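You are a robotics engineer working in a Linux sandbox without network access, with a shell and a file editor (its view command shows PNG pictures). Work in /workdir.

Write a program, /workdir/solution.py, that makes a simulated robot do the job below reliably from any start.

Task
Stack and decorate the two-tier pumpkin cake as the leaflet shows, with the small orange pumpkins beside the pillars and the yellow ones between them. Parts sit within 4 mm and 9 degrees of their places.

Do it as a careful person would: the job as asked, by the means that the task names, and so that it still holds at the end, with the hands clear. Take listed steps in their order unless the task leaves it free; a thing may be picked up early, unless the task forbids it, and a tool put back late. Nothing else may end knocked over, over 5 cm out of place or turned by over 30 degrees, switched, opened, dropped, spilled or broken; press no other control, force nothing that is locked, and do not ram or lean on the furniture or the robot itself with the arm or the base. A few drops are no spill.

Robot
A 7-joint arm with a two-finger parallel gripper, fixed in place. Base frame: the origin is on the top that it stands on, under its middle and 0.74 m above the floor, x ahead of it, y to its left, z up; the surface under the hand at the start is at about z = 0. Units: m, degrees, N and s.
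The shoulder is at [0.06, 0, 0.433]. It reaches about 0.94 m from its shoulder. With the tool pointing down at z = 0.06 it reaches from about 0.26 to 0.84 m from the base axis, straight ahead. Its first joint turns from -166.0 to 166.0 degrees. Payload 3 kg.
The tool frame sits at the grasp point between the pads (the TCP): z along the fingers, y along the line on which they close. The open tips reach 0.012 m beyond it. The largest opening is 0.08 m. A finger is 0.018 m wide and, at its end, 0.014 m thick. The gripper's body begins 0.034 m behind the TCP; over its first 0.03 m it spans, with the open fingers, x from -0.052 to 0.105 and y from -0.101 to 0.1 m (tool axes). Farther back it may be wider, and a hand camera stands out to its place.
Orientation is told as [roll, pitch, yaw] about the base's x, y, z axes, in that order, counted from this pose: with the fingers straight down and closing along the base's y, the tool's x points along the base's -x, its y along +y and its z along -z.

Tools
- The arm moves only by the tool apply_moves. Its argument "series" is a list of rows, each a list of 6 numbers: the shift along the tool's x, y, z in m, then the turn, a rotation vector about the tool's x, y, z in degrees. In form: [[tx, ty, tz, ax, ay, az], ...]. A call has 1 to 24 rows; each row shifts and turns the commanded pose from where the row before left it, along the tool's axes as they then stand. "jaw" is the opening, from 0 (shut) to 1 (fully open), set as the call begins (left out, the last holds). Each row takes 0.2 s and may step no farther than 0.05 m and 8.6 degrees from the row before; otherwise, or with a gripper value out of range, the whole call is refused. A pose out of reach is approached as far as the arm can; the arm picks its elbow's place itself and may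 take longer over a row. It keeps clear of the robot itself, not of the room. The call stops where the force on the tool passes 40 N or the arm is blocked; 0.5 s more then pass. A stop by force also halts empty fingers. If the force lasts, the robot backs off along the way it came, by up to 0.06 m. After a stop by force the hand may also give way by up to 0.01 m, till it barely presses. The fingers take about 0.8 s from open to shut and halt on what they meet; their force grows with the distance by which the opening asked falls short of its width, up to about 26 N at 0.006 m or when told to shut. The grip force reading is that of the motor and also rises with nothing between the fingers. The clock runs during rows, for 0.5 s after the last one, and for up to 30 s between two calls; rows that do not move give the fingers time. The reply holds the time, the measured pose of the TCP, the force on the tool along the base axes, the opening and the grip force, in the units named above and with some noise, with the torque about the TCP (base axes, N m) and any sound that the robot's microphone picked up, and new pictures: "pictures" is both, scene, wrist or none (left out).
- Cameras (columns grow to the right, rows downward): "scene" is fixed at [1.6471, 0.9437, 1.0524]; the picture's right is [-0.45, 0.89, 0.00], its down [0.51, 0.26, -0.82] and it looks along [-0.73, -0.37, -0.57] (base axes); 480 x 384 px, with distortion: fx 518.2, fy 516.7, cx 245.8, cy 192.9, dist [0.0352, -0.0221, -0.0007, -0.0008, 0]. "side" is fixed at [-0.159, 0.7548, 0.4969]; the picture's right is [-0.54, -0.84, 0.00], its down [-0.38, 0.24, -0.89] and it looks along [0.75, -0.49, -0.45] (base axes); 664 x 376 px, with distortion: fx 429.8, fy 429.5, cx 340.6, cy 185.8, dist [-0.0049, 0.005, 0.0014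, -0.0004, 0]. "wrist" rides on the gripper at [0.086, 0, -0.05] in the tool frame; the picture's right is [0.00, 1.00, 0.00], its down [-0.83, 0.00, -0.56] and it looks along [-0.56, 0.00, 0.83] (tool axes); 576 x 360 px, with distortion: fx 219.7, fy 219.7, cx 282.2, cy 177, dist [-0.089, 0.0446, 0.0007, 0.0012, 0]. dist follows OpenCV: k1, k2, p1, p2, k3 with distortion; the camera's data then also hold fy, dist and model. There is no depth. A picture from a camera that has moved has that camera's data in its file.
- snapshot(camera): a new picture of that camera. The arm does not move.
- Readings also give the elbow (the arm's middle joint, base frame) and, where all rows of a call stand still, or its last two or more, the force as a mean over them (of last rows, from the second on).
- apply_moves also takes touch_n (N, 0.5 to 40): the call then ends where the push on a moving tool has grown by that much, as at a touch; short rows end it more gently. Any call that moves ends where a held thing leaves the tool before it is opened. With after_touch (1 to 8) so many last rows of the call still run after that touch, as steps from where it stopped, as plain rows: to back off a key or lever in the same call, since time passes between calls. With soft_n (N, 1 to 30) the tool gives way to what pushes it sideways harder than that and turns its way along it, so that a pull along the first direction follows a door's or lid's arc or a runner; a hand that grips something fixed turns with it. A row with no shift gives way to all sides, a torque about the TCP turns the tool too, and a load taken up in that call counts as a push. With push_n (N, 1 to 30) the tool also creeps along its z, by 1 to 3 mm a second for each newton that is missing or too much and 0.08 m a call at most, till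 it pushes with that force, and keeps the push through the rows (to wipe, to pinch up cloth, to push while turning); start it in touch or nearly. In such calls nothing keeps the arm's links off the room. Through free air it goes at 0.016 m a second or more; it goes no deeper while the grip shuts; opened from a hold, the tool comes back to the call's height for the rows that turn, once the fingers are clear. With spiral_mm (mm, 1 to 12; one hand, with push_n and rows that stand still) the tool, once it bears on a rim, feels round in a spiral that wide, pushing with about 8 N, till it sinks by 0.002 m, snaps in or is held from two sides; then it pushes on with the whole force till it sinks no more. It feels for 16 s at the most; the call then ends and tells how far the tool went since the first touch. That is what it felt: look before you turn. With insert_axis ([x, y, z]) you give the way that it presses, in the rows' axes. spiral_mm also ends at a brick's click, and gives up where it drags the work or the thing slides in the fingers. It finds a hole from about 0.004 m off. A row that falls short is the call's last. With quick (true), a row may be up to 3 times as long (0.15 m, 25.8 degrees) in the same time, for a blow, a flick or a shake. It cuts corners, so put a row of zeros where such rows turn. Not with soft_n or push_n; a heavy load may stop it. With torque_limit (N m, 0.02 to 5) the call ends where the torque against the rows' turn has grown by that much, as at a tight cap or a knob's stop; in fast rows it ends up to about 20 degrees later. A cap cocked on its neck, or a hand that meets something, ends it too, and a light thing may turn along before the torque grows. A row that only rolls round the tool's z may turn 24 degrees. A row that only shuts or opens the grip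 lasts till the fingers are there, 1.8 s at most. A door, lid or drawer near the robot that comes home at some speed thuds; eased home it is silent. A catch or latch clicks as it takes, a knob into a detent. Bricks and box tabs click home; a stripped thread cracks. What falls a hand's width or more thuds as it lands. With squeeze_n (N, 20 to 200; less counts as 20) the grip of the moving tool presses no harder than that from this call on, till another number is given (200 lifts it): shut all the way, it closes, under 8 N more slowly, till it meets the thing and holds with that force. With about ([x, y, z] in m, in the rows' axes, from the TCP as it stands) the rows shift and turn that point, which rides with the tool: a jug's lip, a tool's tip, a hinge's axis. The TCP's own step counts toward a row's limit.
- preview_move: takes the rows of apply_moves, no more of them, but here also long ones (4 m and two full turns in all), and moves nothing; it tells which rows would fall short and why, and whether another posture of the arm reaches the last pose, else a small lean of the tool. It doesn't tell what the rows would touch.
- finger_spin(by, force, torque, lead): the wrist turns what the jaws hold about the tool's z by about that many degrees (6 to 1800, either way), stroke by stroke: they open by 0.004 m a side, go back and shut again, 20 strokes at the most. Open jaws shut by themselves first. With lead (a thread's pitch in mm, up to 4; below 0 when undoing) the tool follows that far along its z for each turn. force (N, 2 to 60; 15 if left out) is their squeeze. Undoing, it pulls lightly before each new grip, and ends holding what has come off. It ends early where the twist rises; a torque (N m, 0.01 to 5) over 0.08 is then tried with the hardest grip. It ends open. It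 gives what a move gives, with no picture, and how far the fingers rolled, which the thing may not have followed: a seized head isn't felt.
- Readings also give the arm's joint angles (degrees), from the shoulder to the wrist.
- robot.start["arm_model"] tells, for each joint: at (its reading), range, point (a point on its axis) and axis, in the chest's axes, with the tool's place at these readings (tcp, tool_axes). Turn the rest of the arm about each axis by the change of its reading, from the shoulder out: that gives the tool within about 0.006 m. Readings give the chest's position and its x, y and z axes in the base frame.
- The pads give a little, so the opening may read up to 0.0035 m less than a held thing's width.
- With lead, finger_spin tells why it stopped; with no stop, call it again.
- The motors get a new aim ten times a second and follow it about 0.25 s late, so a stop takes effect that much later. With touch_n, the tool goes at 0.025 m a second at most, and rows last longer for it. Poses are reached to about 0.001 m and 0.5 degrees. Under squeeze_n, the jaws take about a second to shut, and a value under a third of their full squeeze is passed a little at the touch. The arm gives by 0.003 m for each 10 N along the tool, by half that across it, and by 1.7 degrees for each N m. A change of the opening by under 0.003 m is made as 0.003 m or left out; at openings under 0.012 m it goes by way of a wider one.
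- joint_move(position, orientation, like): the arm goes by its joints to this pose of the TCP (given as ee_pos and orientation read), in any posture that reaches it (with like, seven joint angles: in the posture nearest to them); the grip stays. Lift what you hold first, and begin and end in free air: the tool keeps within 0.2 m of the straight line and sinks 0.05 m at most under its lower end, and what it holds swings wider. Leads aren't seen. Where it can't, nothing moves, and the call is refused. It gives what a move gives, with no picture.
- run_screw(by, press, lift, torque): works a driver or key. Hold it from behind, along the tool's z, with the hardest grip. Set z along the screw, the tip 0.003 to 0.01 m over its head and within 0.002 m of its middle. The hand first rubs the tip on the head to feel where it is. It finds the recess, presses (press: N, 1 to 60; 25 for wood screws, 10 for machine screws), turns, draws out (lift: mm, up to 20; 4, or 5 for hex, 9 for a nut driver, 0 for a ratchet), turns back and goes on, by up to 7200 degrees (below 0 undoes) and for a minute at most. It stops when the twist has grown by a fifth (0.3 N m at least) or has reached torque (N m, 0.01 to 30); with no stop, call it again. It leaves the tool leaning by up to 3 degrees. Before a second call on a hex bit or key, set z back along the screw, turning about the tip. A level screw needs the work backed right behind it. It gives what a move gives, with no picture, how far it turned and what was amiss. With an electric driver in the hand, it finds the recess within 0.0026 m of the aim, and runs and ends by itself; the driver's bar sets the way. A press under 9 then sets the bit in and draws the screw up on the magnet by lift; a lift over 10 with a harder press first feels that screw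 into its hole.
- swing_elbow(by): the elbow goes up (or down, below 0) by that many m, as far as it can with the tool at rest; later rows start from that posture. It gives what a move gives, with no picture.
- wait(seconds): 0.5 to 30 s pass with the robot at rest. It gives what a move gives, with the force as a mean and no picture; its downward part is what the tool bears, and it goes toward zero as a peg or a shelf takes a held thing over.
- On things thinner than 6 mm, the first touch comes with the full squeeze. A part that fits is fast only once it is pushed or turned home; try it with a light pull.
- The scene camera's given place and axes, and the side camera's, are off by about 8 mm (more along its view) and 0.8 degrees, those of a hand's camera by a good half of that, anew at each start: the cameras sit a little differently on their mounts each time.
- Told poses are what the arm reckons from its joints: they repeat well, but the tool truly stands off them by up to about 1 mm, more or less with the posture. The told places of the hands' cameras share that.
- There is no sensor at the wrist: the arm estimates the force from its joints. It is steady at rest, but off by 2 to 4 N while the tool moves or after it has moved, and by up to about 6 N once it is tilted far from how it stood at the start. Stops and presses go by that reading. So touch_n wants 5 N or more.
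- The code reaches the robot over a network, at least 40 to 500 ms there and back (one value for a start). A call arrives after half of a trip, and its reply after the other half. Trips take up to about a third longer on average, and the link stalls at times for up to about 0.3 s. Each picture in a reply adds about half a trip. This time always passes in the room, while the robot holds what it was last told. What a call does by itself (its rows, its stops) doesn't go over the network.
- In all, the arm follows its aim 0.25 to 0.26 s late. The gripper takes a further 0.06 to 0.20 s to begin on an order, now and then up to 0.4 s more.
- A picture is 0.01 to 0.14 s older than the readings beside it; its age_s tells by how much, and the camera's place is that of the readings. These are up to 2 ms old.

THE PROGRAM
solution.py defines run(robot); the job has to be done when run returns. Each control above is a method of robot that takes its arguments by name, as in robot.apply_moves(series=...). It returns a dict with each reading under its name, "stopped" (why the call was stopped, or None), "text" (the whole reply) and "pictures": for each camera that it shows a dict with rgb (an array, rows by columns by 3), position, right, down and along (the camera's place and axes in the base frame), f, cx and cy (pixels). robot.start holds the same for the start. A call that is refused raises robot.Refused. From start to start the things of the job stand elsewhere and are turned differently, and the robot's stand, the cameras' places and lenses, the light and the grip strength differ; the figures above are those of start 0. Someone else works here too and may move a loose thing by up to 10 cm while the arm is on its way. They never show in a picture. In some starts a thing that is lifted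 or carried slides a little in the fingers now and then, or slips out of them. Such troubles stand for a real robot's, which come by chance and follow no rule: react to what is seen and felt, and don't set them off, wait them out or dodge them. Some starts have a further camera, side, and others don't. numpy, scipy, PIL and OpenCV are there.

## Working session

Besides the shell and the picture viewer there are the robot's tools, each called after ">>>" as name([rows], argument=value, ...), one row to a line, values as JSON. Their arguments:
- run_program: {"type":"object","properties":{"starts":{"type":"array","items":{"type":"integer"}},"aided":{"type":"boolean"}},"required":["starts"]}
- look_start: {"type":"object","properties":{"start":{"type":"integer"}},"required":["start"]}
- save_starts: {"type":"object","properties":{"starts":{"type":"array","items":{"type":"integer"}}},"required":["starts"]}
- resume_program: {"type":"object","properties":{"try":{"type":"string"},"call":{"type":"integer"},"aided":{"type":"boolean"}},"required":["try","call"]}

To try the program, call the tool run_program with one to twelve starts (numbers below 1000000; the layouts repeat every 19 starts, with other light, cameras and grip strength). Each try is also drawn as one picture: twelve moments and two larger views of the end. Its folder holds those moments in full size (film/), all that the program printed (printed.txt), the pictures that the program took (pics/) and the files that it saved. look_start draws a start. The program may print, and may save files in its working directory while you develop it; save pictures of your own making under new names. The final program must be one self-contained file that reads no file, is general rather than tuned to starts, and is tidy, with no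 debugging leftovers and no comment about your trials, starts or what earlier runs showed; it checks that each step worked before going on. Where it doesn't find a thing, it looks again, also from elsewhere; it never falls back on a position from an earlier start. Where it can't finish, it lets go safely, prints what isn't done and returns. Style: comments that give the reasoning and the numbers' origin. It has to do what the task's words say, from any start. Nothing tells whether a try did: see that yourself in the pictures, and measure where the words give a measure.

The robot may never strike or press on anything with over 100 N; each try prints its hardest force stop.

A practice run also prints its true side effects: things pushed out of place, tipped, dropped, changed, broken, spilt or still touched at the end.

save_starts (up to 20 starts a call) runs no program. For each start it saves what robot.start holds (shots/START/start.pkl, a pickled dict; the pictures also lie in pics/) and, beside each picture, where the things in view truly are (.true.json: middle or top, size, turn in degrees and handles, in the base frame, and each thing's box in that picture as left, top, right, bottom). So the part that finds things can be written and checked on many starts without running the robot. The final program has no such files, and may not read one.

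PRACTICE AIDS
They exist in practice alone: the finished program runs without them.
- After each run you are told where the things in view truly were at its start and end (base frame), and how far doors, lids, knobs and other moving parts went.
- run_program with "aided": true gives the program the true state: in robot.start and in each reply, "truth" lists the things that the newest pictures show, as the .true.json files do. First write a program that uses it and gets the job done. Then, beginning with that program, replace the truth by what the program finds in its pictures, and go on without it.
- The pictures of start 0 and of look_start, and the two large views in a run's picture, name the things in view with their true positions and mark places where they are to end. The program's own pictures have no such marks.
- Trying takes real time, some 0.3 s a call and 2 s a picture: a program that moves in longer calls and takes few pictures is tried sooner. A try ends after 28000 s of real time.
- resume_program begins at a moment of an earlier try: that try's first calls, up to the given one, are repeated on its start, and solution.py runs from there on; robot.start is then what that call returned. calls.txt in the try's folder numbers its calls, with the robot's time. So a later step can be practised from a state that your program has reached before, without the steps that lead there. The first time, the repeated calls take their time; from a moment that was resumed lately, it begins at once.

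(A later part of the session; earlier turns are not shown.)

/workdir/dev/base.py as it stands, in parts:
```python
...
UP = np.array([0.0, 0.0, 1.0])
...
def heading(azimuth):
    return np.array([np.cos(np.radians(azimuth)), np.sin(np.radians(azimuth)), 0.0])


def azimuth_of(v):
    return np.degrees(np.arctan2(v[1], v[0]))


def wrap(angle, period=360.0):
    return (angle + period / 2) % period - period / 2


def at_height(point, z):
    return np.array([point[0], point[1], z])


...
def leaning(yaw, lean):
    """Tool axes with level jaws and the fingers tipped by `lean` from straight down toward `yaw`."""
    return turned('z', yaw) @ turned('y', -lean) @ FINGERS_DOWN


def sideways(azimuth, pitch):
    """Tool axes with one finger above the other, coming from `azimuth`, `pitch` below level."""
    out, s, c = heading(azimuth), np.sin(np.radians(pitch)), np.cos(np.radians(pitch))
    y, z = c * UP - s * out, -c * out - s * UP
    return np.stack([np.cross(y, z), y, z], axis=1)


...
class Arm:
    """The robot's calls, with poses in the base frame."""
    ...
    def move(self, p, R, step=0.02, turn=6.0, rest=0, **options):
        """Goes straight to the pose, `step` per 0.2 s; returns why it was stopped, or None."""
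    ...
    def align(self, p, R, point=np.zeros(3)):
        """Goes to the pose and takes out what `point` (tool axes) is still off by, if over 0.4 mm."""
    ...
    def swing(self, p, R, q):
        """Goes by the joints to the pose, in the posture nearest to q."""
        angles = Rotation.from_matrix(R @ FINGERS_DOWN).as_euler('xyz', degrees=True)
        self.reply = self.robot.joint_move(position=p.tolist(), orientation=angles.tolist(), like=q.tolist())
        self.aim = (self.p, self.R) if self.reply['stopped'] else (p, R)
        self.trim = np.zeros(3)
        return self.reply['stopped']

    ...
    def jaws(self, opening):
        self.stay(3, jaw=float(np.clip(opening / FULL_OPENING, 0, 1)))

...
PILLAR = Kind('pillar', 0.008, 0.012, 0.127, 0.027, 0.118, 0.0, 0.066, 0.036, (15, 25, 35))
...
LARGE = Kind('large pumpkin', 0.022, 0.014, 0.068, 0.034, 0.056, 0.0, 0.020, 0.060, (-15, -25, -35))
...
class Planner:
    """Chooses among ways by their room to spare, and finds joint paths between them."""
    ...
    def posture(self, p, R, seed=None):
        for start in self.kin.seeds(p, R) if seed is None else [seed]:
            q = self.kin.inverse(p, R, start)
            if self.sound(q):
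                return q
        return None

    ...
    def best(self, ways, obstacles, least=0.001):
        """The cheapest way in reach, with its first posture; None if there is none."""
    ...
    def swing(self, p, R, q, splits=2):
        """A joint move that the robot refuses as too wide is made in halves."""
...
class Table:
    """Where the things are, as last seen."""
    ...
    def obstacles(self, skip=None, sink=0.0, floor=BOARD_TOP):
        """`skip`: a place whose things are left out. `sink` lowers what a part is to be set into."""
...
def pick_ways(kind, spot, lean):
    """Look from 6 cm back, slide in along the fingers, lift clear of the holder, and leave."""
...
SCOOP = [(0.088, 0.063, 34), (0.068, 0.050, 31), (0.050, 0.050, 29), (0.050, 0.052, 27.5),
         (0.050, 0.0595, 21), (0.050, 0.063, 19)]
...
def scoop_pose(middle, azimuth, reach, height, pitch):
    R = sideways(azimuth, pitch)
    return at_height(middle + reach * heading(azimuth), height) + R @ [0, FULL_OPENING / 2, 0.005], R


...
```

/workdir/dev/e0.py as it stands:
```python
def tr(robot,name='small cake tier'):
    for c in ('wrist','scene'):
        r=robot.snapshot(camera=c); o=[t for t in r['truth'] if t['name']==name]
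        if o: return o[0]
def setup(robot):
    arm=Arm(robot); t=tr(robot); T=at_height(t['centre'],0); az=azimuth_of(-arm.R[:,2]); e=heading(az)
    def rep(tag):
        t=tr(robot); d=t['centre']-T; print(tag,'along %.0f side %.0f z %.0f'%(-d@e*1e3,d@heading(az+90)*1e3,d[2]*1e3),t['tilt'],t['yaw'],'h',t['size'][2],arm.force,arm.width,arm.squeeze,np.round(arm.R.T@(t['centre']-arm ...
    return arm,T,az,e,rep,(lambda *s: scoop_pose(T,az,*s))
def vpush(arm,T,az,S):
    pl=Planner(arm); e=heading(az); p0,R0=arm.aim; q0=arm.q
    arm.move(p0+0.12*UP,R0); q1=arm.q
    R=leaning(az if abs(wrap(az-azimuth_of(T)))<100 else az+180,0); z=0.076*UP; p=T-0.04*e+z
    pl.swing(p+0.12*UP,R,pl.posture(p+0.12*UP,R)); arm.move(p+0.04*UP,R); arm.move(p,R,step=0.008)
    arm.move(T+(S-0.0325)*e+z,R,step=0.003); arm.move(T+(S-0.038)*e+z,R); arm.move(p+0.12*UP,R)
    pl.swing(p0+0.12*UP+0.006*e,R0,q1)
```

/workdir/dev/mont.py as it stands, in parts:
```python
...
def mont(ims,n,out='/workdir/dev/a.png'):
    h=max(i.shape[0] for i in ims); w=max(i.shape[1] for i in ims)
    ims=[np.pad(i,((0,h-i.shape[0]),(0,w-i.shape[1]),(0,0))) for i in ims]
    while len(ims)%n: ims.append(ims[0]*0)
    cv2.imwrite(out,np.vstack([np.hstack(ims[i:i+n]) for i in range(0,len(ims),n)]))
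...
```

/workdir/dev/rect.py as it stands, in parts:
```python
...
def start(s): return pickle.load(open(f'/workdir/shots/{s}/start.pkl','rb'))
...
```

>>> run_program(starts=[9], aided=true)

```text
start 9: the program ran to its end; ended at 127 s after 94 calls; force stops 0; side effects: none; picture: runs/079_start9/film.png
truly, at the start (base frame, m): cake pillar middle [0.726, -0.249, 0.07], turned 131.0 degrees; cake pillar middle [0.769, -0.297, 0.07], turned 131.0 degrees; cake pillar middle [0.812, -0.346, 0.07], turned 131.0 degrees; small sugar pumpkin middle [0.419, 0.075, 0.036], turned 138.0 degrees; small sugar pumpkin middle [0.371, 0.119, 0.036], turned 138.0 degrees; small sugar pumpkin middle [0.327, 0.071, 0.036], turned 138.0 degrees; small sugar pumpkin middle [0.375, 0.027, 0.036], turned 138.0 degrees; small sugar pumpkin middle [0.323, 0.163, 0.036], turned 138.0 degrees; small sugar pumpkin middle [0.279, 0.115, 0.036], turned 138.0 degrees; small cake tier middle [0.657, -0.397, 0.073], turned 131.0 degrees; large sugar pumpkin middle [0.293, -0.026, 0.041], turned 138.0 degrees; cinnamon stick middle [0.23, 0.031, 0.032], turned 138.0 degrees; decoration board middle [0.297, 0.037, 0.017], turned 138.0 degrees
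truly, at the end (base frame, m): cake pillar middle [0.727, -0.25, 0.07], turned 136.0 degrees; cake pillar middle [0.769, -0.297, 0.07], turned 131.0 degrees; cake pillar middle [0.812, -0.346, 0.07], turned 131.0 degrees; small sugar pumpkin middle [0.419, 0.075, 0.036], turned 138.0 degrees; small sugar pumpkin middle [0.371, 0.119, 0.036], turned 138.0 degrees; small sugar pumpkin middle [0.327, 0.071, 0.036], turned 138.0 degrees; small sugar pumpkin middle [0.375, 0.027, 0.036], turned 138.0 degrees; small sugar pumpkin middle [0.323, 0.163, 0.036], turned 138.0 degrees; small sugar pumpkin middle [0.279, 0.115, 0.036], turned 138.0 degrees; small cake tier middle [0.657, -0.397, 0.073], turned 131.0 degrees; large sugar pumpkin middle [0.293, -0.026, 0.041], turned 138.0 degrees; cinnamon stick middle [0.23, 0.031, 0.032], turned 138.0 degrees; tier board middle [0.683, -0.374, 0.026], turned 131.0 degrees; large cake tier middle [0.474, -0.184, 0.039], turned 135.0 degrees
0.0152 5.8:15.7/0>1 1.4:15.5/3>2 5.7:15.7/1>0 1.2:15.5/1>1 5.6:15.7/1>0 1.2:15.7/0>0 1.0:15.7/0>0 1.2:15.7/0>0 1.2:15.7/0>0 1.0:15.7/0>0
0.0145 1.6:15.4/18>19 1.6:15.4/19>19 1.7:15.4/19>19 1.4:15.4/19>18 1.4:15.4/19>19 1.2:15.4/18>18 1.4:15.4/19>18 1.1:15.4/19>19 1.2:15.4/19>19 1.2:15.4/19>19
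0.013 1.6:15.3/18>19 1.6:15.3/19>19 1.6:15.3/20>19 1.6:15.3/20>20 1.8:15.3/20>19 1.4:15.3/19>20 1.4:15.3/20>20 1.2:15.3/20>20 1.3:15.3/20>20 1.0:15.1/20>21
```

```bash
cd /workdir; cat > dev/e.py <<'E'
def run(robot):
    arm=Arm(robot); pl=Planner(arm); tb=Table(); s=1
    for name,kind,lean,w0 in (('cake pillar',PILLAR,15,0.016),('large sugar pumpkin',LARGE,-25,0.044)):
        t=[t for t in robot.start['truth'] if t['name']==name][0]; spot=at_height(t['centre'],0)
        way=pl.best([x for x in pick_ways(kind,spot,lean)],tb.obstacles()); arm.jaws(kind.opening)
        arm.move(at_height(arm.p,0.35),arm.R); pl.swing(at_height(way.poses[0][0],0.3),way.poses[0][1],way.q); arm.move(*way.poses[0])
        arm.move(*way.poses[1]); arm.move(*way.poses[2],step=0.008); out=[]
        for d in (0.001,0.0015,0.002,0.003):
          for row in ([0]*6,[0,0,0,0,0,0.001],[0,0,0.0002,0,0,0]):
            r=robot.apply_moves(series=[[0]*6]*2,jaw=kind.opening/0.08); t=r['clock']; s=-s
            r=robot.apply_moves(series=[(np.array(row)*s).tolist()],jaw=(w0-d)/0.08); out.append(f"{r['clock']-t:.1f}:{r['grip_width']*1e3:.1f}/{r['grip_force']:.0f}")
            r=robot.apply_moves(series=[[0]*6]); out[-1]+=f">{r['grip_force']:.0f}"
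          out.append('|')
        print(name,' '.join(out))
        arm.jaws(kind.opening); arm.move(*way.poses[0])
E
cat dev/base.py dev/e0.py dev/e.py > solution.py
```

```text
(no output)
```

>>> run_program(starts=[0,9], aided=true)

```text
start 0: the program ran to its end; ended at 112 s after 88 calls; force stops 0; side effects: none; picture: runs/080_start0/film.png
truly, at the start (base frame, m): cake pillar middle [0.684, 0.355, 0.07], turned -177.0 degrees; cake pillar middle [0.749, 0.358, 0.07], turned -177.0 degrees; cake pillar middle [0.814, 0.362, 0.07], turned -177.0 degrees; small sugar pumpkin middle [0.262, 0.37, 0.036], turned -178.0 degrees; small sugar pumpkin middle [0.198, 0.368, 0.036], turned -178.0 degrees; small sugar pumpkin middle [0.2, 0.303, 0.036], turned -178.0 degrees; small sugar pumpkin middle [0.265, 0.305, 0.036], turned -178.0 degrees; small sugar pumpkin middle [0.133, 0.365, 0.036], turned -178.0 degrees; small sugar pumpkin middle [0.135, 0.3, 0.036], turned -178.0 degrees; small cake tier middle [0.757, 0.209, 0.073], turned -177.0 degrees; large sugar pumpkin middle [0.244, 0.21, 0.041], turned -178.0 degrees; cinnamon stick middle [0.159, 0.206, 0.032], turned -178.0 degrees; cake leaflet middle [0.465, -0.025, 0.133], turned 180.0 degrees; large cake tier middle [0.465, 0.255, 0.039], turned -180.0 degrees
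truly, at the end (base frame, m): cake pillar middle [0.684, 0.355, 0.07], turned -176.0 degrees; cake pillar middle [0.749, 0.358, 0.07], turned -177.0 degrees; cake pillar middle [0.814, 0.362, 0.07], turned -177.0 degrees; small sugar pumpkin middle [0.262, 0.37, 0.036], turned -178.0 degrees; small sugar pumpkin middle [0.198, 0.368, 0.036], turned -178.0 degrees; small sugar pumpkin middle [0.2, 0.303, 0.036], turned -178.0 degrees; small sugar pumpkin middle [0.265, 0.305, 0.036], turned -178.0 degrees; small sugar pumpkin middle [0.133, 0.365, 0.036], turned -178.0 degrees; small sugar pumpkin middle [0.135, 0.3, 0.036], turned -178.0 degrees; small cake tier middle [0.757, 0.209, 0.073], turned -177.0 degrees; large sugar pumpkin middle [0.244, 0.209, 0.041], turned -176.0 degrees; cinnamon stick middle [0.159, 0.206, 0.032], turned -178.0 degrees; decoration board middle [0.202, 0.258, 0.017], turned -178.0 degrees; large cake tier middle [0.465, 0.255, 0.039], turned -180.0 degrees; cake leaflet middle [0.465, -0.025, 0.133], turned 180.0 degrees
cake pillar 1.0:15.1/0>1 1.3:15.1/0>0 1.1:15.1/0>0 | 1.4:14.8/26>26 1.5:14.8/26>26 1.5:14.8/23>23 | 1.3:14.8/18>18 1.5:14.8/19>18 1.1:14.8/19>18 | 1.4:14.8/19>18 1.3:14.8/19>18 1.2:14.8/18>18 |
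large sugar pumpkin 1.2:44.3/4>4 1.8:43.9/5>6 1.1:44.3/3>4 | 1.2:43.9/5>4 1.1:43.9/5>5 1.1:43.9/5>5 | 1.1:43.9/8>8 1.1:43.9/8>8 1.2:43.9/7>7 | 1.1:43.6/12>12 1.1:43.6/13>13 1.1:43.6/10>10 |

start 9: the program ran to its end; ended at 109 s after 88 calls; force stops 0; side effects: none; picture: runs/080_start9/film.png
truly, at the start (base frame, m): cake pillar middle [0.726, -0.249, 0.07], turned 131.0 degrees; cake pillar middle [0.769, -0.297, 0.07], turned 131.0 degrees; cake pillar middle [0.812, -0.346, 0.07], turned 131.0 degrees; small sugar pumpkin middle [0.419, 0.075, 0.036], turned 138.0 degrees; small sugar pumpkin middle [0.371, 0.119, 0.036], turned 138.0 degrees; small sugar pumpkin middle [0.327, 0.071, 0.036], turned 138.0 degrees; small sugar pumpkin middle [0.375, 0.027, 0.036], turned 138.0 degrees; small sugar pumpkin middle [0.323, 0.163, 0.036], turned 138.0 degrees; small sugar pumpkin middle [0.279, 0.115, 0.036], turned 138.0 degrees; small cake tier middle [0.657, -0.397, 0.073], turned 131.0 degrees; large sugar pumpkin middle [0.293, -0.026, 0.041], turned 138.0 degrees; cinnamon stick middle [0.23, 0.031, 0.032], turned 138.0 degrees; decoration board middle [0.297, 0.037, 0.017], turned 138.0 degrees
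truly, at the end (base frame, m): cake pillar middle [0.726, -0.249, 0.07], turned 132.0 degrees; cake pillar middle [0.769, -0.297, 0.07], turned 131.0 degrees; cake pillar middle [0.812, -0.346, 0.07], turned 131.0 degrees; small sugar pumpkin middle [0.419, 0.075, 0.036], turned 138.0 degrees; small sugar pumpkin middle [0.371, 0.119, 0.036], turned 138.0 degrees; small sugar pumpkin middle [0.327, 0.071, 0.036], turned 138.0 degrees; small sugar pumpkin middle [0.375, 0.027, 0.036], turned 138.0 degrees; small sugar pumpkin middle [0.323, 0.163, 0.036], turned 138.0 degrees; small sugar pumpkin middle [0.279, 0.115, 0.036], turned 138.0 degrees; small cake tier middle [0.657, -0.397, 0.073], turned 131.0 degrees; large sugar pumpkin middle [0.292, -0.026, 0.041], turned 137.0 degrees; cinnamon stick middle [0.23, 0.031, 0.032], turned 138.0 degrees; decoration board middle [0.297, 0.037, 0.017], turned 138.0 degrees; large cake tier middle [0.474, -0.184, 0.039], turned 135.0 degrees; cake leaflet middle [0.262, -0.368, 0.133], turned 142.0 degrees
cake pillar 1.4:15.3/30>29 1.4:15.3/30>30 1.0:15.3/30>30 | 1.2:15.4/19>19 1.0:15.4/19>19 1.0:15.4/19>18 | 1.5:15.4/18>19 1.4:15.4/18>18 1.2:15.4/19>19 | 1.4:15.4/18>19 1.0:15.4/19>19 1.4:15.4/19>19 |
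large sugar pumpkin 1.0:42.7/29>28 1.0:43.5/3>3 1.0:43.5/3>2 | 1.7:43.5/4>4 1.7:43.5/4>3 1.7:43.5/4>4 | 1.3:43.3/8>7 1.3:43.3/7>7 1.4:43.3/8>8 | 1.3:43.1/11>10 1.4:43.1/11>11 1.3:43.1/11>11 |
```

```bash
cd /workdir; cat > dev/e.py <<'E'
def run(robot):
    arm=Arm(robot); pl=Planner(arm); tb=Table(); kind=LARGE
    t=[t for t in robot.start['truth'] if t['name']=='large sugar pumpkin'][0]; spot=at_height(t['centre'],0)
    way=pl.best([x for x in pick_ways(kind,spot,-25)],tb.obstacles()); arm.jaws(kind.opening)
    arm.move(at_height(arm.p,0.35),arm.R); pl.swing(at_height(way.poses[0][0],0.3),way.poses[0][1],way.q); arm.move(*way.poses[0])
    arm.move(*way.poses[1]); arm.move(*way.poses[2],step=0.008); arm.jaws(0); print('full',arm.width,arm.squeeze); w0=arm.width+0.001
    f=open('log.txt','w')
    for d in np.arange(0,0.0021,0.00015):
        out=[]
        for k in range(5):
            r=robot.apply_moves(series=[[0]*6],jaw=0.056/0.08); t=r['clock']
            r=robot.apply_moves(series=[[0]*6],jaw=(w0-d)/0.08); out.append(f"{r['clock']-t:.1f}:{(r['grip_width']-w0+d)*1e3:.1f}/{r['grip_force']:.0f}")
            r=robot.apply_moves(series=[[0]*6]*3); out[-1]+=f">{r['grip_force']:.0f}"
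        print(f'{(w0-d)*1e3:.2f}',' '.join(out),file=f)
    arm.jaws(kind.opening); arm.move(*way.poses[0])
E
cat dev/base.py dev/e0.py dev/e.py > solution.py
```

```text
(no output)
```

>>> run_program(starts=[9,11], aided=true)

```text
start 9: the program ran to its end; ended at 266 s after 219 calls; force stops 0; side effects: none; picture: runs/081_start9/film.png
truly, at the start (base frame, m): cake pillar middle [0.726, -0.249, 0.07], turned 131.0 degrees; cake pillar middle [0.769, -0.297, 0.07], turned 131.0 degrees; cake pillar middle [0.812, -0.346, 0.07], turned 131.0 degrees; small sugar pumpkin middle [0.419, 0.075, 0.036], turned 138.0 degrees; small sugar pumpkin middle [0.371, 0.119, 0.036], turned 138.0 degrees; small sugar pumpkin middle [0.327, 0.071, 0.036], turned 138.0 degrees; small sugar pumpkin middle [0.375, 0.027, 0.036], turned 138.0 degrees; small sugar pumpkin middle [0.323, 0.163, 0.036], turned 138.0 degrees; small sugar pumpkin middle [0.279, 0.115, 0.036], turned 138.0 degrees; small cake tier middle [0.657, -0.397, 0.073], turned 131.0 degrees; large sugar pumpkin middle [0.293, -0.026, 0.041], turned 138.0 degrees; cinnamon stick middle [0.23, 0.031, 0.032], turned 138.0 degrees; decoration board middle [0.297, 0.037, 0.017], turned 138.0 degrees
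truly, at the end (base frame, m): cake pillar middle [0.726, -0.249, 0.07], turned 131.0 degrees; cake pillar middle [0.769, -0.297, 0.07], turned 131.0 degrees; cake pillar middle [0.812, -0.346, 0.07], turned 131.0 degrees; small sugar pumpkin middle [0.419, 0.075, 0.036], turned 138.0 degrees; small sugar pumpkin middle [0.371, 0.119, 0.036], turned 138.0 degrees; small sugar pumpkin middle [0.327, 0.071, 0.036], turned 138.0 degrees; small sugar pumpkin middle [0.375, 0.027, 0.036], turned 138.0 degrees; small sugar pumpkin middle [0.323, 0.163, 0.036], turned 138.0 degrees; small sugar pumpkin middle [0.279, 0.115, 0.036], turned 138.0 degrees; small cake tier middle [0.657, -0.397, 0.073], turned 131.0 degrees; large sugar pumpkin middle [0.292, -0.026, 0.041], turned 136.0 degrees; cinnamon stick middle [0.23, 0.031, 0.032], turned 138.0 degrees; decoration board middle [0.297, 0.038, 0.017], turned 138.0 degrees; large cake tier middle [0.474, -0.184, 0.039], turned 135.0 degrees; cake leaflet middle [0.262, -0.368, 0.133], turned 142.0 degrees
full 0.0427 30.1

start 11: the program ran to its end; ended at 332 s after 219 calls; force stops 0; side effects: none; picture: runs/081_start11/film.png
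truly, at the start (base frame, m): cake pillar middle [0.687, 0.38, 0.07], turned -169.0 degrees; cake pillar middle [0.751, 0.393, 0.07], turned -169.0 degrees; cake pillar middle [0.814, 0.406, 0.07], turned -169.0 degrees; small sugar pumpkin middle [0.223, 0.401, 0.036], turned -174.0 degrees; small sugar pumpkin middle [0.158, 0.394, 0.036], turned -174.0 degrees; small sugar pumpkin middle [0.165, 0.329, 0.036], turned -174.0 degrees; small sugar pumpkin middle [0.23, 0.336, 0.036], turned -174.0 degrees; small sugar pumpkin middle [0.093, 0.387, 0.036], turned -174.0 degrees; small sugar pumpkin middle [0.1, 0.322, 0.036], turned -174.0 degrees; small cake tier middle [0.781, 0.246, 0.073], turned -169.0 degrees; large sugar pumpkin middle [0.215, 0.239, 0.041], turned -174.0 degrees; cinnamon stick middle [0.13, 0.23, 0.032], turned -174.0 degrees; large cake tier middle [0.465, 0.255, 0.039], turned -180.0 degrees; cake leaflet middle [0.449, -0.026, 0.133], turned 178.0 degrees
truly, at the end (base frame, m): cake pillar middle [0.687, 0.38, 0.07], turned -169.0 degrees; cake pillar middle [0.751, 0.393, 0.07], turned -169.0 degrees; cake pillar middle [0.814, 0.406, 0.07], turned -169.0 degrees; small sugar pumpkin middle [0.223, 0.401, 0.036], turned -174.0 degrees; small sugar pumpkin middle [0.158, 0.394, 0.036], turned -174.0 degrees; small sugar pumpkin middle [0.165, 0.329, 0.036], turned -174.0 degrees; small sugar pumpkin middle [0.23, 0.336, 0.036], turned -174.0 degrees; small sugar pumpkin middle [0.093, 0.387, 0.036], turned -174.0 degrees; small sugar pumpkin middle [0.1, 0.322, 0.036], turned -174.0 degrees; small cake tier middle [0.781, 0.246, 0.073], turned -169.0 degrees; large sugar pumpkin middle [0.215, 0.239, 0.041], turned -175.0 degrees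; cinnamon stick middle [0.13, 0.23, 0.032], turned -174.0 degrees; decoration board middle [0.17, 0.285, 0.017], turned -174.0 degrees; large cake tier middle [0.465, 0.255, 0.039], turned -180.0 degrees; cake leaflet middle [0.449, -0.026, 0.133], turned 178.0 degrees
full 0.0428 44.3
```

```bash
cd /workdir; cat runs/081_start9/log.txt; echo; cat runs/081_start11/log.txt
```

```text
43.70 1.0:0.3/1>1 5.6:0.4/1>0 1.0:-0.4/7>6 1.0:0.3/2>2 5.6:0.4/1>1
43.55 1.0:0.2/2>2 1.1:-0.3/6>7 1.0:0.4/2>2 1.0:-0.3/6>7 1.0:0.2/2>2
43.40 1.2:-0.7/28>28 1.0:-0.1/6>6 1.0:0.4/2>2 1.0:-0.1/7>7 1.0:0.4/2>2
43.25 1.0:0.5/3>3 1.0:-0.6/28>28 1.2:-0.6/28>28 1.0:0.0/7>7 1.0:0.0/6>7
43.10 1.2:-0.4/28>28 1.1:0.4/2>3 1.2:-0.4/28>29 1.0:0.4/3>3 1.2:0.4/3>3
42.95 1.0:0.5/2>3 1.2:0.5/3>3 1.0:0.7/4>3 1.0:0.7/3>4 1.2:0.7/3>3
42.80 1.1:0.9/3>3 1.0:0.3/19>28 1.3:0.9/3>2 1.0:0.9/3>2 2.2:-0.0/29>29
42.65 1.0:0.6/12>3 1.7:1.1/4>4 1.8:0.8/4>4 1.5:0.8/4>4 1.8:0.8/4>4
42.50 1.1:0.8/12>6 1.7:1.0/4>4 1.0:0.8/11>6 1.1:0.8/11>6 1.5:0.9/6>6
42.35 2.1:1.0/7>7 1.3:1.0/8>7 1.2:0.9/12>6 1.2:0.9/8>8 1.7:1.0/6>6
42.20 1.0:1.1/8>8 1.2:1.1/8>8 1.2:1.2/8>8 1.3:1.1/8>8 1.0:1.1/8>8
42.05 1.2:1.2/8>8 1.2:1.2/8>8 1.4:1.3/8>9 1.0:1.3/9>8 1.0:1.3/8>8
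41.90 1.2:1.5/8>8 1.2:1.5/8>8 1.0:1.5/8>8 1.0:1.5/8>8 1.2:1.5/8>8
41.75 1.1:1.6/9>8 1.0:1.5/8>8 1.3:1.5/9>8 1.0:1.5/8>9 1.2:1.6/8>8

43.80 1.3:0.0/1>1 1.6:0.0/0>0 1.4:0.0/0>0 1.3:0.0/0>0 1.4:0.0/0>0
43.65 1.4:0.1/0>0 1.3:0.1/0>0 1.4:0.1/0>0 1.4:0.1/0>0 1.3:0.1/0>0
43.50 1.4:0.3/0>0 1.3:0.3/0>0 1.3:0.3/0>0 1.5:0.3/0>0 1.3:0.3/0>0
43.35 1.3:0.3/4>4 5.9:0.5/0>0 6.0:0.5/0>0 1.3:0.5/0>0 1.3:0.5/0>0
43.20 1.4:0.4/4>3 1.5:-0.4/41>42 1.4:0.4/3>4 1.4:-0.4/41>41 1.3:0.4/4>4
43.05 1.3:0.6/4>4 1.7:-0.3/41>41 1.3:0.6/4>4 1.3:0.6/4>4 1.3:-0.3/42>42
42.90 1.3:0.7/3>4 1.4:0.7/5>5 1.5:0.7/4>4 1.4:0.7/5>5 1.3:0.7/5>5
42.75 1.4:0.9/4>5 1.4:0.9/4>4 1.5:0.9/4>4 1.4:0.9/4>4 1.4:0.9/4>5
42.60 1.3:1.0/5>4 1.3:1.0/5>4 1.4:1.0/4>5 1.3:1.0/4>4 1.3:1.0/4>4
42.45 1.9:1.0/5>5 1.4:0.8/17>5 2.0:1.0/5>5 1.4:0.8/17>6 1.9:1.0/6>6
42.30 2.1:0.9/9>9 1.4:0.9/17>9 1.3:0.9/17>9 1.4:0.9/17>8 1.9:0.9/9>9
42.15 1.3:1.1/17>9 2.1:1.1/9>9 2.0:1.1/9>9 2.1:1.1/9>9 1.4:1.1/17>10
42.00 1.5:1.2/12>12 1.6:1.2/12>12 1.4:1.2/13>12 1.4:1.2/13>13 1.6:1.2/12>13
41.85 1.3:1.4/12>12 1.4:1.4/13>12 1.4:1.4/12>13 1.5:1.4/12>12 1.6:1.4/12>12
```

```bash
cd /workdir; sed -n '/^def run/,$p' runs/071_start9/solution.py; cat runs/071_start9/printed.txt | cut -c1-150; sed -n '/^def run/,$p' runs/072_start9/solution.py
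```

```text
def run(robot):
    arm,T,az,e,rep,S=setup(robot); P=[S(*s) for s in SCOOP]
    arm.align(*P[0]); arm.move(*P[1],step=0.004)
    arm.move(*S(0.050,0.049,29),step=0.004)
    arm.move(*S(0.050,0.052,27),step=0.002,turn=1); arm.move(*S(0.050,0.056,22.5),step=0.002,turn=1); arm.move(*S(0.047,0.0565,22),step=0.001); rep('tip')
    arm.jaws(0.041); rep('shut'); p=arm.aim[0]
    for rise,pitch in ((0.004,19),(0.01,16),(0.03,14)): arm.move(p+rise*UP,sideways(az,pitch),step=0.003,turn=1.5); rep(rise)
    arm.move(p+0.008*UP,sideways(az,16),step=0.003); arm.jaws(0.08); arm.move(*S(0.050,0.056,22.5),step=0.002,turn=1); arm.move(*S(0.050,0.049,29),step=0.002,turn=1); rep('down')
tip along 4 side 0 z 75 4 131.0 h 0.066 [1.7 1.1 1.3] 0.0799 0.6 [-0.1 -4.  35.6]
shut along 13 side 0 z 73 19 132.0 h 0.066 [0.8 0.4 4.1] 0.0421 7.9 [ 0.2 -3.1 44.4]
0.004 along 13 side 0 z 74 20 133.0 h 0.066 [ 3.2  0.2 -0.3] 0.0423 5.1 [ 0.7 -6.8 45.8]
0.01 along 14 side 1 z 83 17 133.0 h 0.066 [ 1.8  0.9 -1.6] 0.0424 5.2 [ 0.1 -5.9 45.7]
0.03 along 14 side -1 z 105 14 132.0 h 0.066 [ 2.7 -0.3 -0.9] 0.0424 5.9 [ 1.  -6.7 45.9]
down along 12 side -1 z 71 0 133.0 h 0.066 [1.7 1.5 1.1] 0.0799 0.0 [ 1.8  8.9 38.6]
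def run(robot):
    arm,T,az,e,rep,S=setup(robot)
    vpush(arm,T,az,0.008); rep('pushed')
    arm.align(*S(0.095,0.066,34)); arm.move(*S(0.076,0.0505,31),step=0.004); rep('rim')
    arm.move(*S(0.062,0.048,29),step=0.004); arm.move(*S(0.0505,0.048,29),step=0.002); rep('in')
    arm.move(*S(0.0505,0.052,26),step=0.002,turn=1); arm.move(*S(0.0505,0.0565,22),step=0.002,turn=1); arm.move(*S(0.0505,0.061,19),step=0.002,turn=1); rep('tip')
    arm.jaws(0.041); rep('shut'); p=arm.aim[0]
    for rise,pitch in ((0.006,15),(0.03,14)): arm.move(p+rise*UP,sideways(az,pitch),step=0.003,turn=1.5); rep(rise)
    arm.move(p+0.008*UP,sideways(az,16),step=0.003); arm.jaws(0.08); arm.move(*S(0.050,0.056,22.5),step=0.002,turn=1); arm.move(*S(0.055,0.049,29),step=0.002,turn=1); rep('down')
```

```bash
cd /workdir; cat > dev/e0.py <<'E'
def tr(robot,name='small cake tier'):
    for c in ('wrist','scene'):
        r=robot.snapshot(camera=c); o=[t for t in r['truth'] if t['name']==name]
        if o: return o[0]
def setup(robot):
    arm=Arm(robot); t=tr(robot); T=at_height(t['centre'],0); az=azimuth_of(-arm.R[:,2]); e=heading(az)
    def rep(tag):
        t=tr(robot); a=np.radians(t['tilt']); c=t['centre']-0.021*(np.cos(a)*UP-np.sin(a)*heading(azimuth_of(-arm.R[:,2]))); d=c-T
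        print(tag,'al %.0f sd %.0f z %.0f'%(-d@e*1e3,d@heading(az+90)*1e3,d[2]*1e3),'tilt',t['tilt'],t['yaw'],arm.force,arm.width,arm.squeeze,np.round(arm.R.T@(c-arm.p)*1e3,1))
    return arm,T,az,e,rep,(lambda *s: scoop_pose(T,az,*s))
def vpush(arm,T,az,S):
    pl=Planner(arm); e=heading(az); p0,R0=arm.aim; q0=arm.q
    arm.move(p0+0.12*UP,R0); q1=arm.q
    R=leaning(az if abs(wrap(az-azimuth_of(T)))<100 else az+180,0); z=0.076*UP; p=T-0.04*e+z
    pl.swing(p+0.12*UP,R,pl.posture(p+0.12*UP,R)); arm.move(p+0.04*UP,R); arm.move(p,R,step=0.008)
    arm.move(T+(S-0.0325)*e+z,R,step=0.003); arm.move(T+(S-0.038)*e+z,R); arm.move(p+0.12*UP,R)
    pl.swing(p0+0.12*UP+0.006*e,R0,q1)
E
cat > dev/e.py <<'E'
def run(robot):
    arm,T,az,e,rep,S=setup(robot); P=[S(*s) for s in SCOOP]; slow=dict(step=0.002,turn=1)
    arm.align(*P[0]); arm.move(*P[1],step=0.004); arm.move(*P[2],step=0.004); rep('in')
    for p in P[3:]: arm.move(*p,**slow)
    rep('tip')
    arm.move(*S(0.047,0.063,19),**slow); rep('adv3')
    arm.move(*S(0.047,0.068,17),**slow); rep('up')
    arm.move(*S(0.044,0.067,17),**slow); rep('adv6')
    arm.move(*S(0.050,0.067,17),**slow); rep('back')
    arm.jaws(0.066); rep('66')
    arm.move(arm.aim[0]-0.006*UP,sideways(az,19),**slow); arm.jaws(0.051); rep('51')
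    arm.move(arm.aim[0]+0.006*e,arm.aim[1],**slow); rep('drag6')
    arm.move(arm.aim[0]+0.006*e,arm.aim[1],**slow); rep('drag12')
    arm.jaws(0.08); rep('open')
    arm.move(*S(0.062,0.056,22.5),**slow); arm.move(*S(0.062,0.048,29),**slow); rep('down')
E
cat dev/base.py dev/e0.py dev/e.py > solution.py
```

```text
(no output)
```

>>> resume_program(try="066_start9", call=272, aided=true)

```text
start 9: the program ran to its end; ended at 408 s after 33 calls; force stops 0; side effects: none; picture: runs/082_start9/film.png
truly, at the start (base frame, m): cake pillar middle [0.726, -0.249, 0.07], turned 131.0 degrees; cake pillar middle [0.769, -0.297, 0.07], turned 131.0 degrees; cake pillar middle [0.812, -0.346, 0.07], turned 131.0 degrees; small sugar pumpkin middle [0.419, 0.075, 0.036], turned 138.0 degrees; small sugar pumpkin middle [0.371, 0.119, 0.036], turned 138.0 degrees; small sugar pumpkin middle [0.327, 0.071, 0.036], turned 138.0 degrees; small sugar pumpkin middle [0.375, 0.027, 0.036], turned 138.0 degrees; small sugar pumpkin middle [0.323, 0.163, 0.036], turned 138.0 degrees; small sugar pumpkin middle [0.279, 0.115, 0.036], turned 138.0 degrees; small cake tier middle [0.657, -0.397, 0.073], turned 131.0 degrees; large sugar pumpkin middle [0.293, -0.026, 0.041], turned 138.0 degrees; cinnamon stick middle [0.23, 0.031, 0.032], turned 138.0 degrees; decoration board middle [0.297, 0.037, 0.017], turned 138.0 degrees
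truly, at the end (base frame, m): cake pillar middle [0.517, -0.196, 0.07], turned 175.0 degrees; cake pillar middle [0.463, -0.14, 0.07], turned -168.0 degrees; cake pillar middle [0.442, -0.216, 0.07], turned -155.0 degrees; small sugar pumpkin middle [0.552, -0.205, 0.08], turned 98.0 degrees; small sugar pumpkin middle [0.531, -0.126, 0.08], turned 123.0 degrees; small sugar pumpkin middle [0.417, -0.241, 0.08], turned -68.0 degrees; small sugar pumpkin middle [0.396, -0.163, 0.08], turned -8.0 degrees; small sugar pumpkin middle [0.453, -0.106, 0.08], turned -157.0 degrees; small sugar pumpkin middle [0.495, -0.263, 0.08], turned 133.0 degrees; small cake tier middle [0.649, -0.41, 0.073], turned 132.0 degrees; large sugar pumpkin middle [0.293, -0.026, 0.041], turned 138.0 degrees; cinnamon stick middle [0.23, 0.031, 0.032], turned 138.0 degrees; tier board middle [0.683, -0.374, 0.026], turned 131.0 degrees; large cake tier middle [0.474, -0.184, 0.039], turned 135.0 degrees; cake leaflet middle [0.262, -0.368, 0.133], turned 142.0 degrees
in al 0 sd 0 z 52 tilt 0 131.0 [2.4 0.7 2.2] 0.0797 0.0 [  0.3 -14.8  38.2]
tip al 2 sd 1 z 56 tilt 8 132.0 [2.  1.  1.8] 0.0799 0.6 [ -0.1 -29.5  47.2]
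adv3 al 4 sd 1 z 55 tilt 8 132.0 [2.2 1.2 1.5] 0.0799 0.2 [  0.5 -30.1  46.7]
up al 5 sd 1 z 57 tilt 12 132.0 [1.9 0.9 1.5] 0.0799 0.0 [ -0.4 -34.8  49.1]
adv6 al 8 sd 0 z 56 tilt 12 132.0 [2.3 0.2 2.1] 0.0798 0.4 [  0.6 -34.6  48.9]
back al 9 sd 0 z 56 tilt 11 132.0 [1.2 0.6 2.1] 0.0798 0.7 [  0.5 -32.8  54.6]
66 al 10 sd 1 z 58 tilt 16 132.0 [1.5 0.7 2.1] 0.0659 0.2 [  0.1 -30.8  55.9]
51 al 12 sd 1 z 54 tilt 17 132.0 [ 1.8 -0.5  1.7] 0.0452 1.5 [ -0.1 -26.2  58.2]
drag6 al 13 sd 0 z 57 tilt 16 133.0 [2.1 0.3 1.8] 0.051 0.1 [  0.5 -21.3  63.7]
drag12 al 15 sd -0 z 56 tilt 15 133.0 [2.7 0.2 2.8] 0.051 0.3 [  1.1 -21.   71.3]
open al 15 sd 1 z 53 tilt 4 132.0 [2.7 0.2 2.6] 0.0799 0.3 [  0.1 -23.3  72. ]
down al 15 sd 1 z 52 tilt 0 132.0 [2.6 0.1 1.5] 0.0799 0.2 [-1.4 -0.  60.3]
```

```bash
cd /workdir; cat >> dev/e0.py <<'E'
def fpush(arm,T,az,S):
    pl=Planner(arm); e=heading(az); p0,R0=arm.aim; q0=arm.q
    arm.move(p0+0.12*UP,R0); q1=arm.q; arm.jaws(0.016)
    R=leaning(az if abs(wrap(az-azimuth_of(T)))<100 else az+180,0); z=0.080*UP; p=T-0.064*e+z
    pl.swing(p+0.12*UP,R,pl.posture(p+0.12*UP,R)); arm.move(p+0.04*UP,R); arm.align(p,R)
    arm.move(T+(S-0.055)*e+z,R,step=0.002); arm.move(T+(S-0.062)*e+z,R); arm.move(p+0.12*UP,R); arm.jaws(0.08)
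    pl.swing(p0+0.12*UP+0.008*e,R0,q1)
E
cat > dev/e.py <<'E'
def run(robot):
    arm,T,az,e,rep,S=setup(robot); slow=dict(step=0.002,turn=1); print(az)
    fpush(arm,T,az,0.009); rep('pushed')
    arm.align(*S(0.097,0.066,36)); arm.move(*S(0.077,0.0505,34),step=0.004); rep('rim')
    arm.move(*S(0.065,0.0495,31),step=0.004); arm.move(*S(0.050,0.0495,29),step=0.002); rep('in')
    for s in SCOOP[3:]: arm.move(*S(*s),**slow)
    rep('tip'); arm.jaws(0.0455); rep('shut'); p=arm.aim[0]
    for rise,pitch in ((0.006,15),(0.03,14)): arm.move(p+rise*UP,sideways(az,pitch),step=0.003,turn=1.5); rep(rise)
    R=arm.aim[1]
    for k in range(3):
        arm.move(p+0.13*UP,R); arm.move(p+0.13*UP+0.08*heading(az+90),R); arm.move(p+0.13*UP+0.05*e,R); arm.move(p+0.03*UP,R); robot.wait(seconds=10); rep('shaken')
    arm.move(p+0.008*UP,sideways(az,16),step=0.003); arm.jaws(0.08); arm.move(*S(0.050,0.056,22.5),**slow); arm.move(*S(0.055,0.049,29),**slow); rep('down')
E
cat dev/base.py dev/e0.py dev/e.py > solution.py
```

```text
(no output)
```

>>> resume_program(try="066_start9", call=272, aided=true)

```text
start 9: the program ran to its end; ended at 480 s after 53 calls; force stops 0; side effects: none; picture: runs/083_start9/film.png
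truly, at the start (base frame, m): cake pillar middle [0.726, -0.249, 0.07], turned 131.0 degrees; cake pillar middle [0.769, -0.297, 0.07], turned 131.0 degrees; cake pillar middle [0.812, -0.346, 0.07], turned 131.0 degrees; small sugar pumpkin middle [0.419, 0.075, 0.036], turned 138.0 degrees; small sugar pumpkin middle [0.371, 0.119, 0.036], turned 138.0 degrees; small sugar pumpkin middle [0.327, 0.071, 0.036], turned 138.0 degrees; small sugar pumpkin middle [0.375, 0.027, 0.036], turned 138.0 degrees; small sugar pumpkin middle [0.323, 0.163, 0.036], turned 138.0 degrees; small sugar pumpkin middle [0.279, 0.115, 0.036], turned 138.0 degrees; small cake tier middle [0.657, -0.397, 0.073], turned 131.0 degrees; large sugar pumpkin middle [0.293, -0.026, 0.041], turned 138.0 degrees; cinnamon stick middle [0.23, 0.031, 0.032], turned 138.0 degrees; decoration board middle [0.297, 0.037, 0.017], turned 138.0 degrees
truly, at the end (base frame, m): cake pillar middle [0.517, -0.196, 0.07], turned 175.0 degrees; cake pillar middle [0.463, -0.14, 0.07], turned -168.0 degrees; cake pillar middle [0.442, -0.216, 0.07], turned -155.0 degrees; small sugar pumpkin middle [0.552, -0.205, 0.08], turned 98.0 degrees; small sugar pumpkin middle [0.531, -0.126, 0.08], turned 123.0 degrees; small sugar pumpkin middle [0.417, -0.241, 0.08], turned -68.0 degrees; small sugar pumpkin middle [0.396, -0.163, 0.08], turned -8.0 degrees; small sugar pumpkin middle [0.453, -0.106, 0.08], turned -157.0 degrees; small sugar pumpkin middle [0.495, -0.263, 0.08], turned 133.0 degrees; small cake tier middle [0.656, -0.398, 0.073], turned 131.0 degrees; large sugar pumpkin middle [0.293, -0.026, 0.041], turned 138.0 degrees; cinnamon stick middle [0.23, 0.031, 0.032], turned 138.0 degrees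; tier board middle [0.683, -0.374, 0.026], turned 131.0 degrees; large cake tier middle [0.474, -0.184, 0.039], turned 135.0 degrees; cake leaflet middle [0.262, -0.368, 0.133], turned 142.0 degrees
63.099999999999994
pushed al -9 sd 0 z 52 tilt 0 132.0 [1.5 0.  1.6] 0.0797 0.1 [ -0.6 -99.8 141.3]
rim al -9 sd 0 z 52 tilt 0 131.0 [1.6 0.7 4.8] 0.0797 0.0 [ 0.6 -0.2 50.8]
in al -7 sd 0 z 52 tilt 0 131.0 [2.9 1.7 4.1] 0.0797 0.0 [  1.2 -16.9  32.4]
tip al -6 sd 0 z 56 tilt 7 131.0 [2.1 0.5 0.9] 0.0799 0.9 [  0.3 -31.5  39. ]
shut al -2 sd 1 z 59 tilt 20 132.0 [ 1.8  0.  -0.2] 0.0449 5.0 [  0.1 -27.3  41. ]
0.006 al -1 sd 1 z 66 tilt 16 132.0 [ 2.3  0.5 -0.6] 0.0455 6.1 [  0.1 -28.4  40.7]
0.03 al -0 sd 2 z 92 tilt 15 132.0 [2.7 0.2 0.2] 0.0455 5.8 [ -0.4 -27.2  40.9]
shaken al 0 sd 0 z 92 tilt 15 132.0 [ 2.9  1.6 -0.5] 0.0455 6.6 [  0.2 -27.7  40.6]
shaken al 1 sd 1 z 91 tilt 15 132.0 [ 2.6  2.1 -1. ] 0.0455 6.0 [ -0.1 -27.5  40.6]
shaken al 1 sd 1 z 91 tilt 15 132.0 [ 2.4  1.2 -0.1] 0.0455 5.2 [ -0.5 -27.9  41.2]
down al 1 sd 0 z 52 tilt 0 131.0 [3.4 0.7 1.8] 0.0795 0.0 [-0.1 -9.8 42.6]
```

```bash
cd /workdir; cat dev/mont.py dev/rect.py dev/ba.py; ls runs/066_start3 | tr '\n' ' ' | cut -c1-700
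```

```text
import cv2,numpy as np,sys
def mont(ims,n,out='/workdir/dev/a.png'):
    h=max(i.shape[0] for i in ims); w=max(i.shape[1] for i in ims)
    ims=[np.pad(i,((0,h-i.shape[0]),(0,w-i.shape[1]),(0,0))) for i in ims]
    while len(ims)%n: ims.append(ims[0]*0)
    cv2.imwrite(out,np.vstack([np.hstack(ims[i:i+n]) for i in range(0,len(ims),n)]))
def up(i,k): return cv2.resize(i,None,fx=k,fy=k,interpolation=cv2.INTER_CUBIC)
def gam(i,g): return (255*(i/255.)**g).astype(np.uint8)
import pickle,glob,cv2,numpy as np
def project(pic,P):
    d=np.asarray(P)-pic['position']
    z=d@pic['along']; x=d@pic['right']/z; y=d@pic['down']/z
    k1,k2,p1,p2,k3=pic['dist']; r2=x*x+y*y; k=1+k1*r2+k2*r2**2+k3*r2**3
    return np.stack([pic['f']*(x*k+2*p1*x*y+p2*(r2+2*x*x))+pic['cx'],pic['fy']*(y*k+p1*(r2+2*y*y)+2*p2*x*y)+pic['cy']],-1)
def rays(pic,uv):
    uv=np.asarray(uv,float).reshape(-1,1,2)
    K=np.array([[pic['f'],0,pic['cx']],[0,pic['fy'],pic['cy']],[0,0,1]])
    n=cv2.undistortPointsIter(uv,K,np.array(pic['dist'],float),None,None,(3,30,1e-9)).reshape(-1,2)
    return n[:,:1]*pic['right']+n[:,1:]*pic['down']+pic['along']
def onz(pic,uv,z):
    d=rays(pic,uv); return pic['position']+d*((z-pic['position'][2])/d[:,2])[:,None]
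def ortho(pic,x0,x1,y0,y1,z,res):
    X,Y=np.meshgrid(np.arange(x0,x1,res),np.arange(y1,y0,-res))
    uv=project(pic,np.stack([X,Y,X*0+z],-1)).astype(np.float32)
    return cv2.remap(pic['rgb'],uv[...,0],uv[...,1],cv2.INTER_CUBIC)[...,::-1].copy()
def start(s): return pickle.load(open(f'/workdir/shots/{s}/start.pkl','rb'))
def tri(obs):
    A=np.zeros((3,3)); b=np.zeros(3)
    for pic,uv in obs:
        d=rays(pic,uv)[0]; d/=np.linalg.norm(d); M=np.eye(3)-np.outer(d,d); A+=M; b+=M@pic['position']
    return np.linalg.solve(A,b)
def L(run,k): return pickle.load(open(glob.glob(f'/workdir/runs/{run:03d}_*/s{k:03d}*.pkl')[0],'rb'))
from rect import *; from mont import *
from scipy.optimize import least_squares
from scipy.spatial.transform import Rotation as Rot
from scipy.ndimage import map_coordinates
np.set_printoptions(suppress=True,precision=4,linewidth=200)
def circ(pic,c,r,z,span):
    g=pic['rgb'].astype(float).mean(2)
    a=np.linspace(0,2*np.pi,32,endpoint=False); e=np.stack([np.cos(a),np.sin(a),0*a],1)
    c=np.array([c[0],c[1],z])
    X,Y=np.meshgrid(*[np.arange(-r-0.005,r+0.005,0.0004)]*2)
    uv=project(pic,c+np.stack([X,Y,0*X],-1)); v=map_coordinates(g,[uv[...,1],uv[...,0]],order=1)
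    if uv[...,1].max()>245 or uv.min()<0: return None
    m=v<0.6*np.percentile(v,80)
    if m.sum()<20: return None
    c=c+[X[m].mean(),Y[m].mean(),0]
    for it in range(2):
        t=np.linspace(r-span,r+span,41)
        uv=project(pic,c+e[:,None]*t[None,:,None]); v=map_coordinates(g,[uv[...,1],uv[...,0]],order=3)
        lev=(v[:,:6].mean(1)+v[:,-6:].mean(1))/2
        k=np.array([np.interp(l,np.maximum.accumulate(x),t) for x,l in zip(v,lev)])
        s=np.linalg.lstsq(np.c_[e[:,:2],np.ones(32)],k,rcond=None)[0]
        c[:2]+=s[:2]; r=s[2]
    return project(pic,c),r
if __name__=='__main__':
  for run,ks,C in ((6,range(6),(0.465,0.255)),(4,range(3),(0.465,0.205))):
    pics=[L(run,k) for k in ks]
    H=[(0.045,a,0.0085) for a in (30,150,270)]+[(0.081,a,0.003) for a in (30,150,210,270,330)]
    obs=[]
    for i,p in enumerate(pics):
        for j,(r,a,hr) in enumerate(H):
            o=circ(p,np.array(C)+r*np.array([np.cos(np.radians(a)),np.sin(np.radians(a))]),hr,0.075,0.002)
            if o: obs.append((i,j,o[0],o[1]))
    print(len(obs),np.array([o[3] for o in obs])*1e3)
    def res(x,free=True):
        out=[]
        P=[]
        for i,p in enumerate(pics):
            R=np.stack([p['right'],p['down'],p['along']],1); q=dict(p); d=x[12+6*i:18+6*i]
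            q['position']=p['position']+R@(x[:3]+d[:3]); R=R@Rot.from_rotvec(x[3:6]+d[3:]).as_matrix(); q['right'],q['down'],q['along']=R.T; P.append(q)
            out+=list(d[:3]/0.0005)+list(d[3:]/0.0008)
        for i,j,uv,_ in obs:
            r=x[10] if j<3 else x[11]; a=np.radians(H[j][1])+x[9]
            out+=list((project(P[i],x[6:9]+[r*np.cos(a),r*np.sin(a),0])-uv)/0.12)
        return np.r_[out,x[:3]/0.004,x[3:6]/0.008]
    s=least_squares(res,np.r_[np.zeros(6),C,0.075,0,0.045,0.081,np.zeros(6*len(pics))],x_scale=1e-3)
    sd=np.sqrt(np.diag(np.linalg.inv(s.jac.T@s.jac)))
    print(s.x[:12]*1e3,'\n',sd[:12]*1e3,'\nrms px',np.sqrt(np.mean(s.fun[6*len(pics):-6]**2))*0.12); print(s.x[12:].reshape(-1,6)*1e3)
calls.txt film film.png pics printed.txt s000_high.pkl s001_calib.pkl s002_calib.pkl s003_calib.pkl s004_calib.pkl s005_deco.pkl s006_board.pkl s007_prepick.pkl s008_shut.pkl s009_lifted.pkl s010_preset.pkl s011_over.pkl s012_done.pkl s013_prepick.pkl s014_shut.pkl s015_lifted.pkl s016_preset.pkl s017_over.pkl s018_done.pkl s019_prepick.pkl s020_shut.pkl s021_lifted.pkl s022_preset.pkl s023_over.pkl s024_done.pkl s025_prepick.pkl s026_shut.pkl s027_lifted.pkl s028_preset.pkl s029_over.pkl s030_done.pkl s031_prepick.pkl s032_shut.pkl s033_lifted.pkl s034_preset.pkl s035_over.pkl s036_done.pkl s037_prepick.pkl s038_shut.pkl s039_lifted.pkl s040_preset.pkl s041_over.pkl s042_done.pkl s043_prepi
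```

```bash
cd /workdir/dev; cat > data.py <<'E'
import pickle,glob,cv2,numpy as np
from mont import *
def files(s,tag='*'): return sorted(glob.glob(f'/workdir/runs/06[56]_start{s}/s???_{tag}.pkl'))
def load(f):
    d=pickle.load(open(f,'rb')); d['rgb']=cv2.imdecode(d['png'],1); return d
def shots(s,tag='*'): return [load(f) for f in files(s,tag)]
def start(s): return pickle.load(open(f'/workdir/shots/{s}/start.pkl','rb'))
def bgr(d): return d['rgb'][...,::-1].copy()
E
python3 -c "
from data import *
S=shots(3); mont([bgr(S[i]) for i in (0,1,3,4,5,6)],3)"
```

```text
(no output)
```

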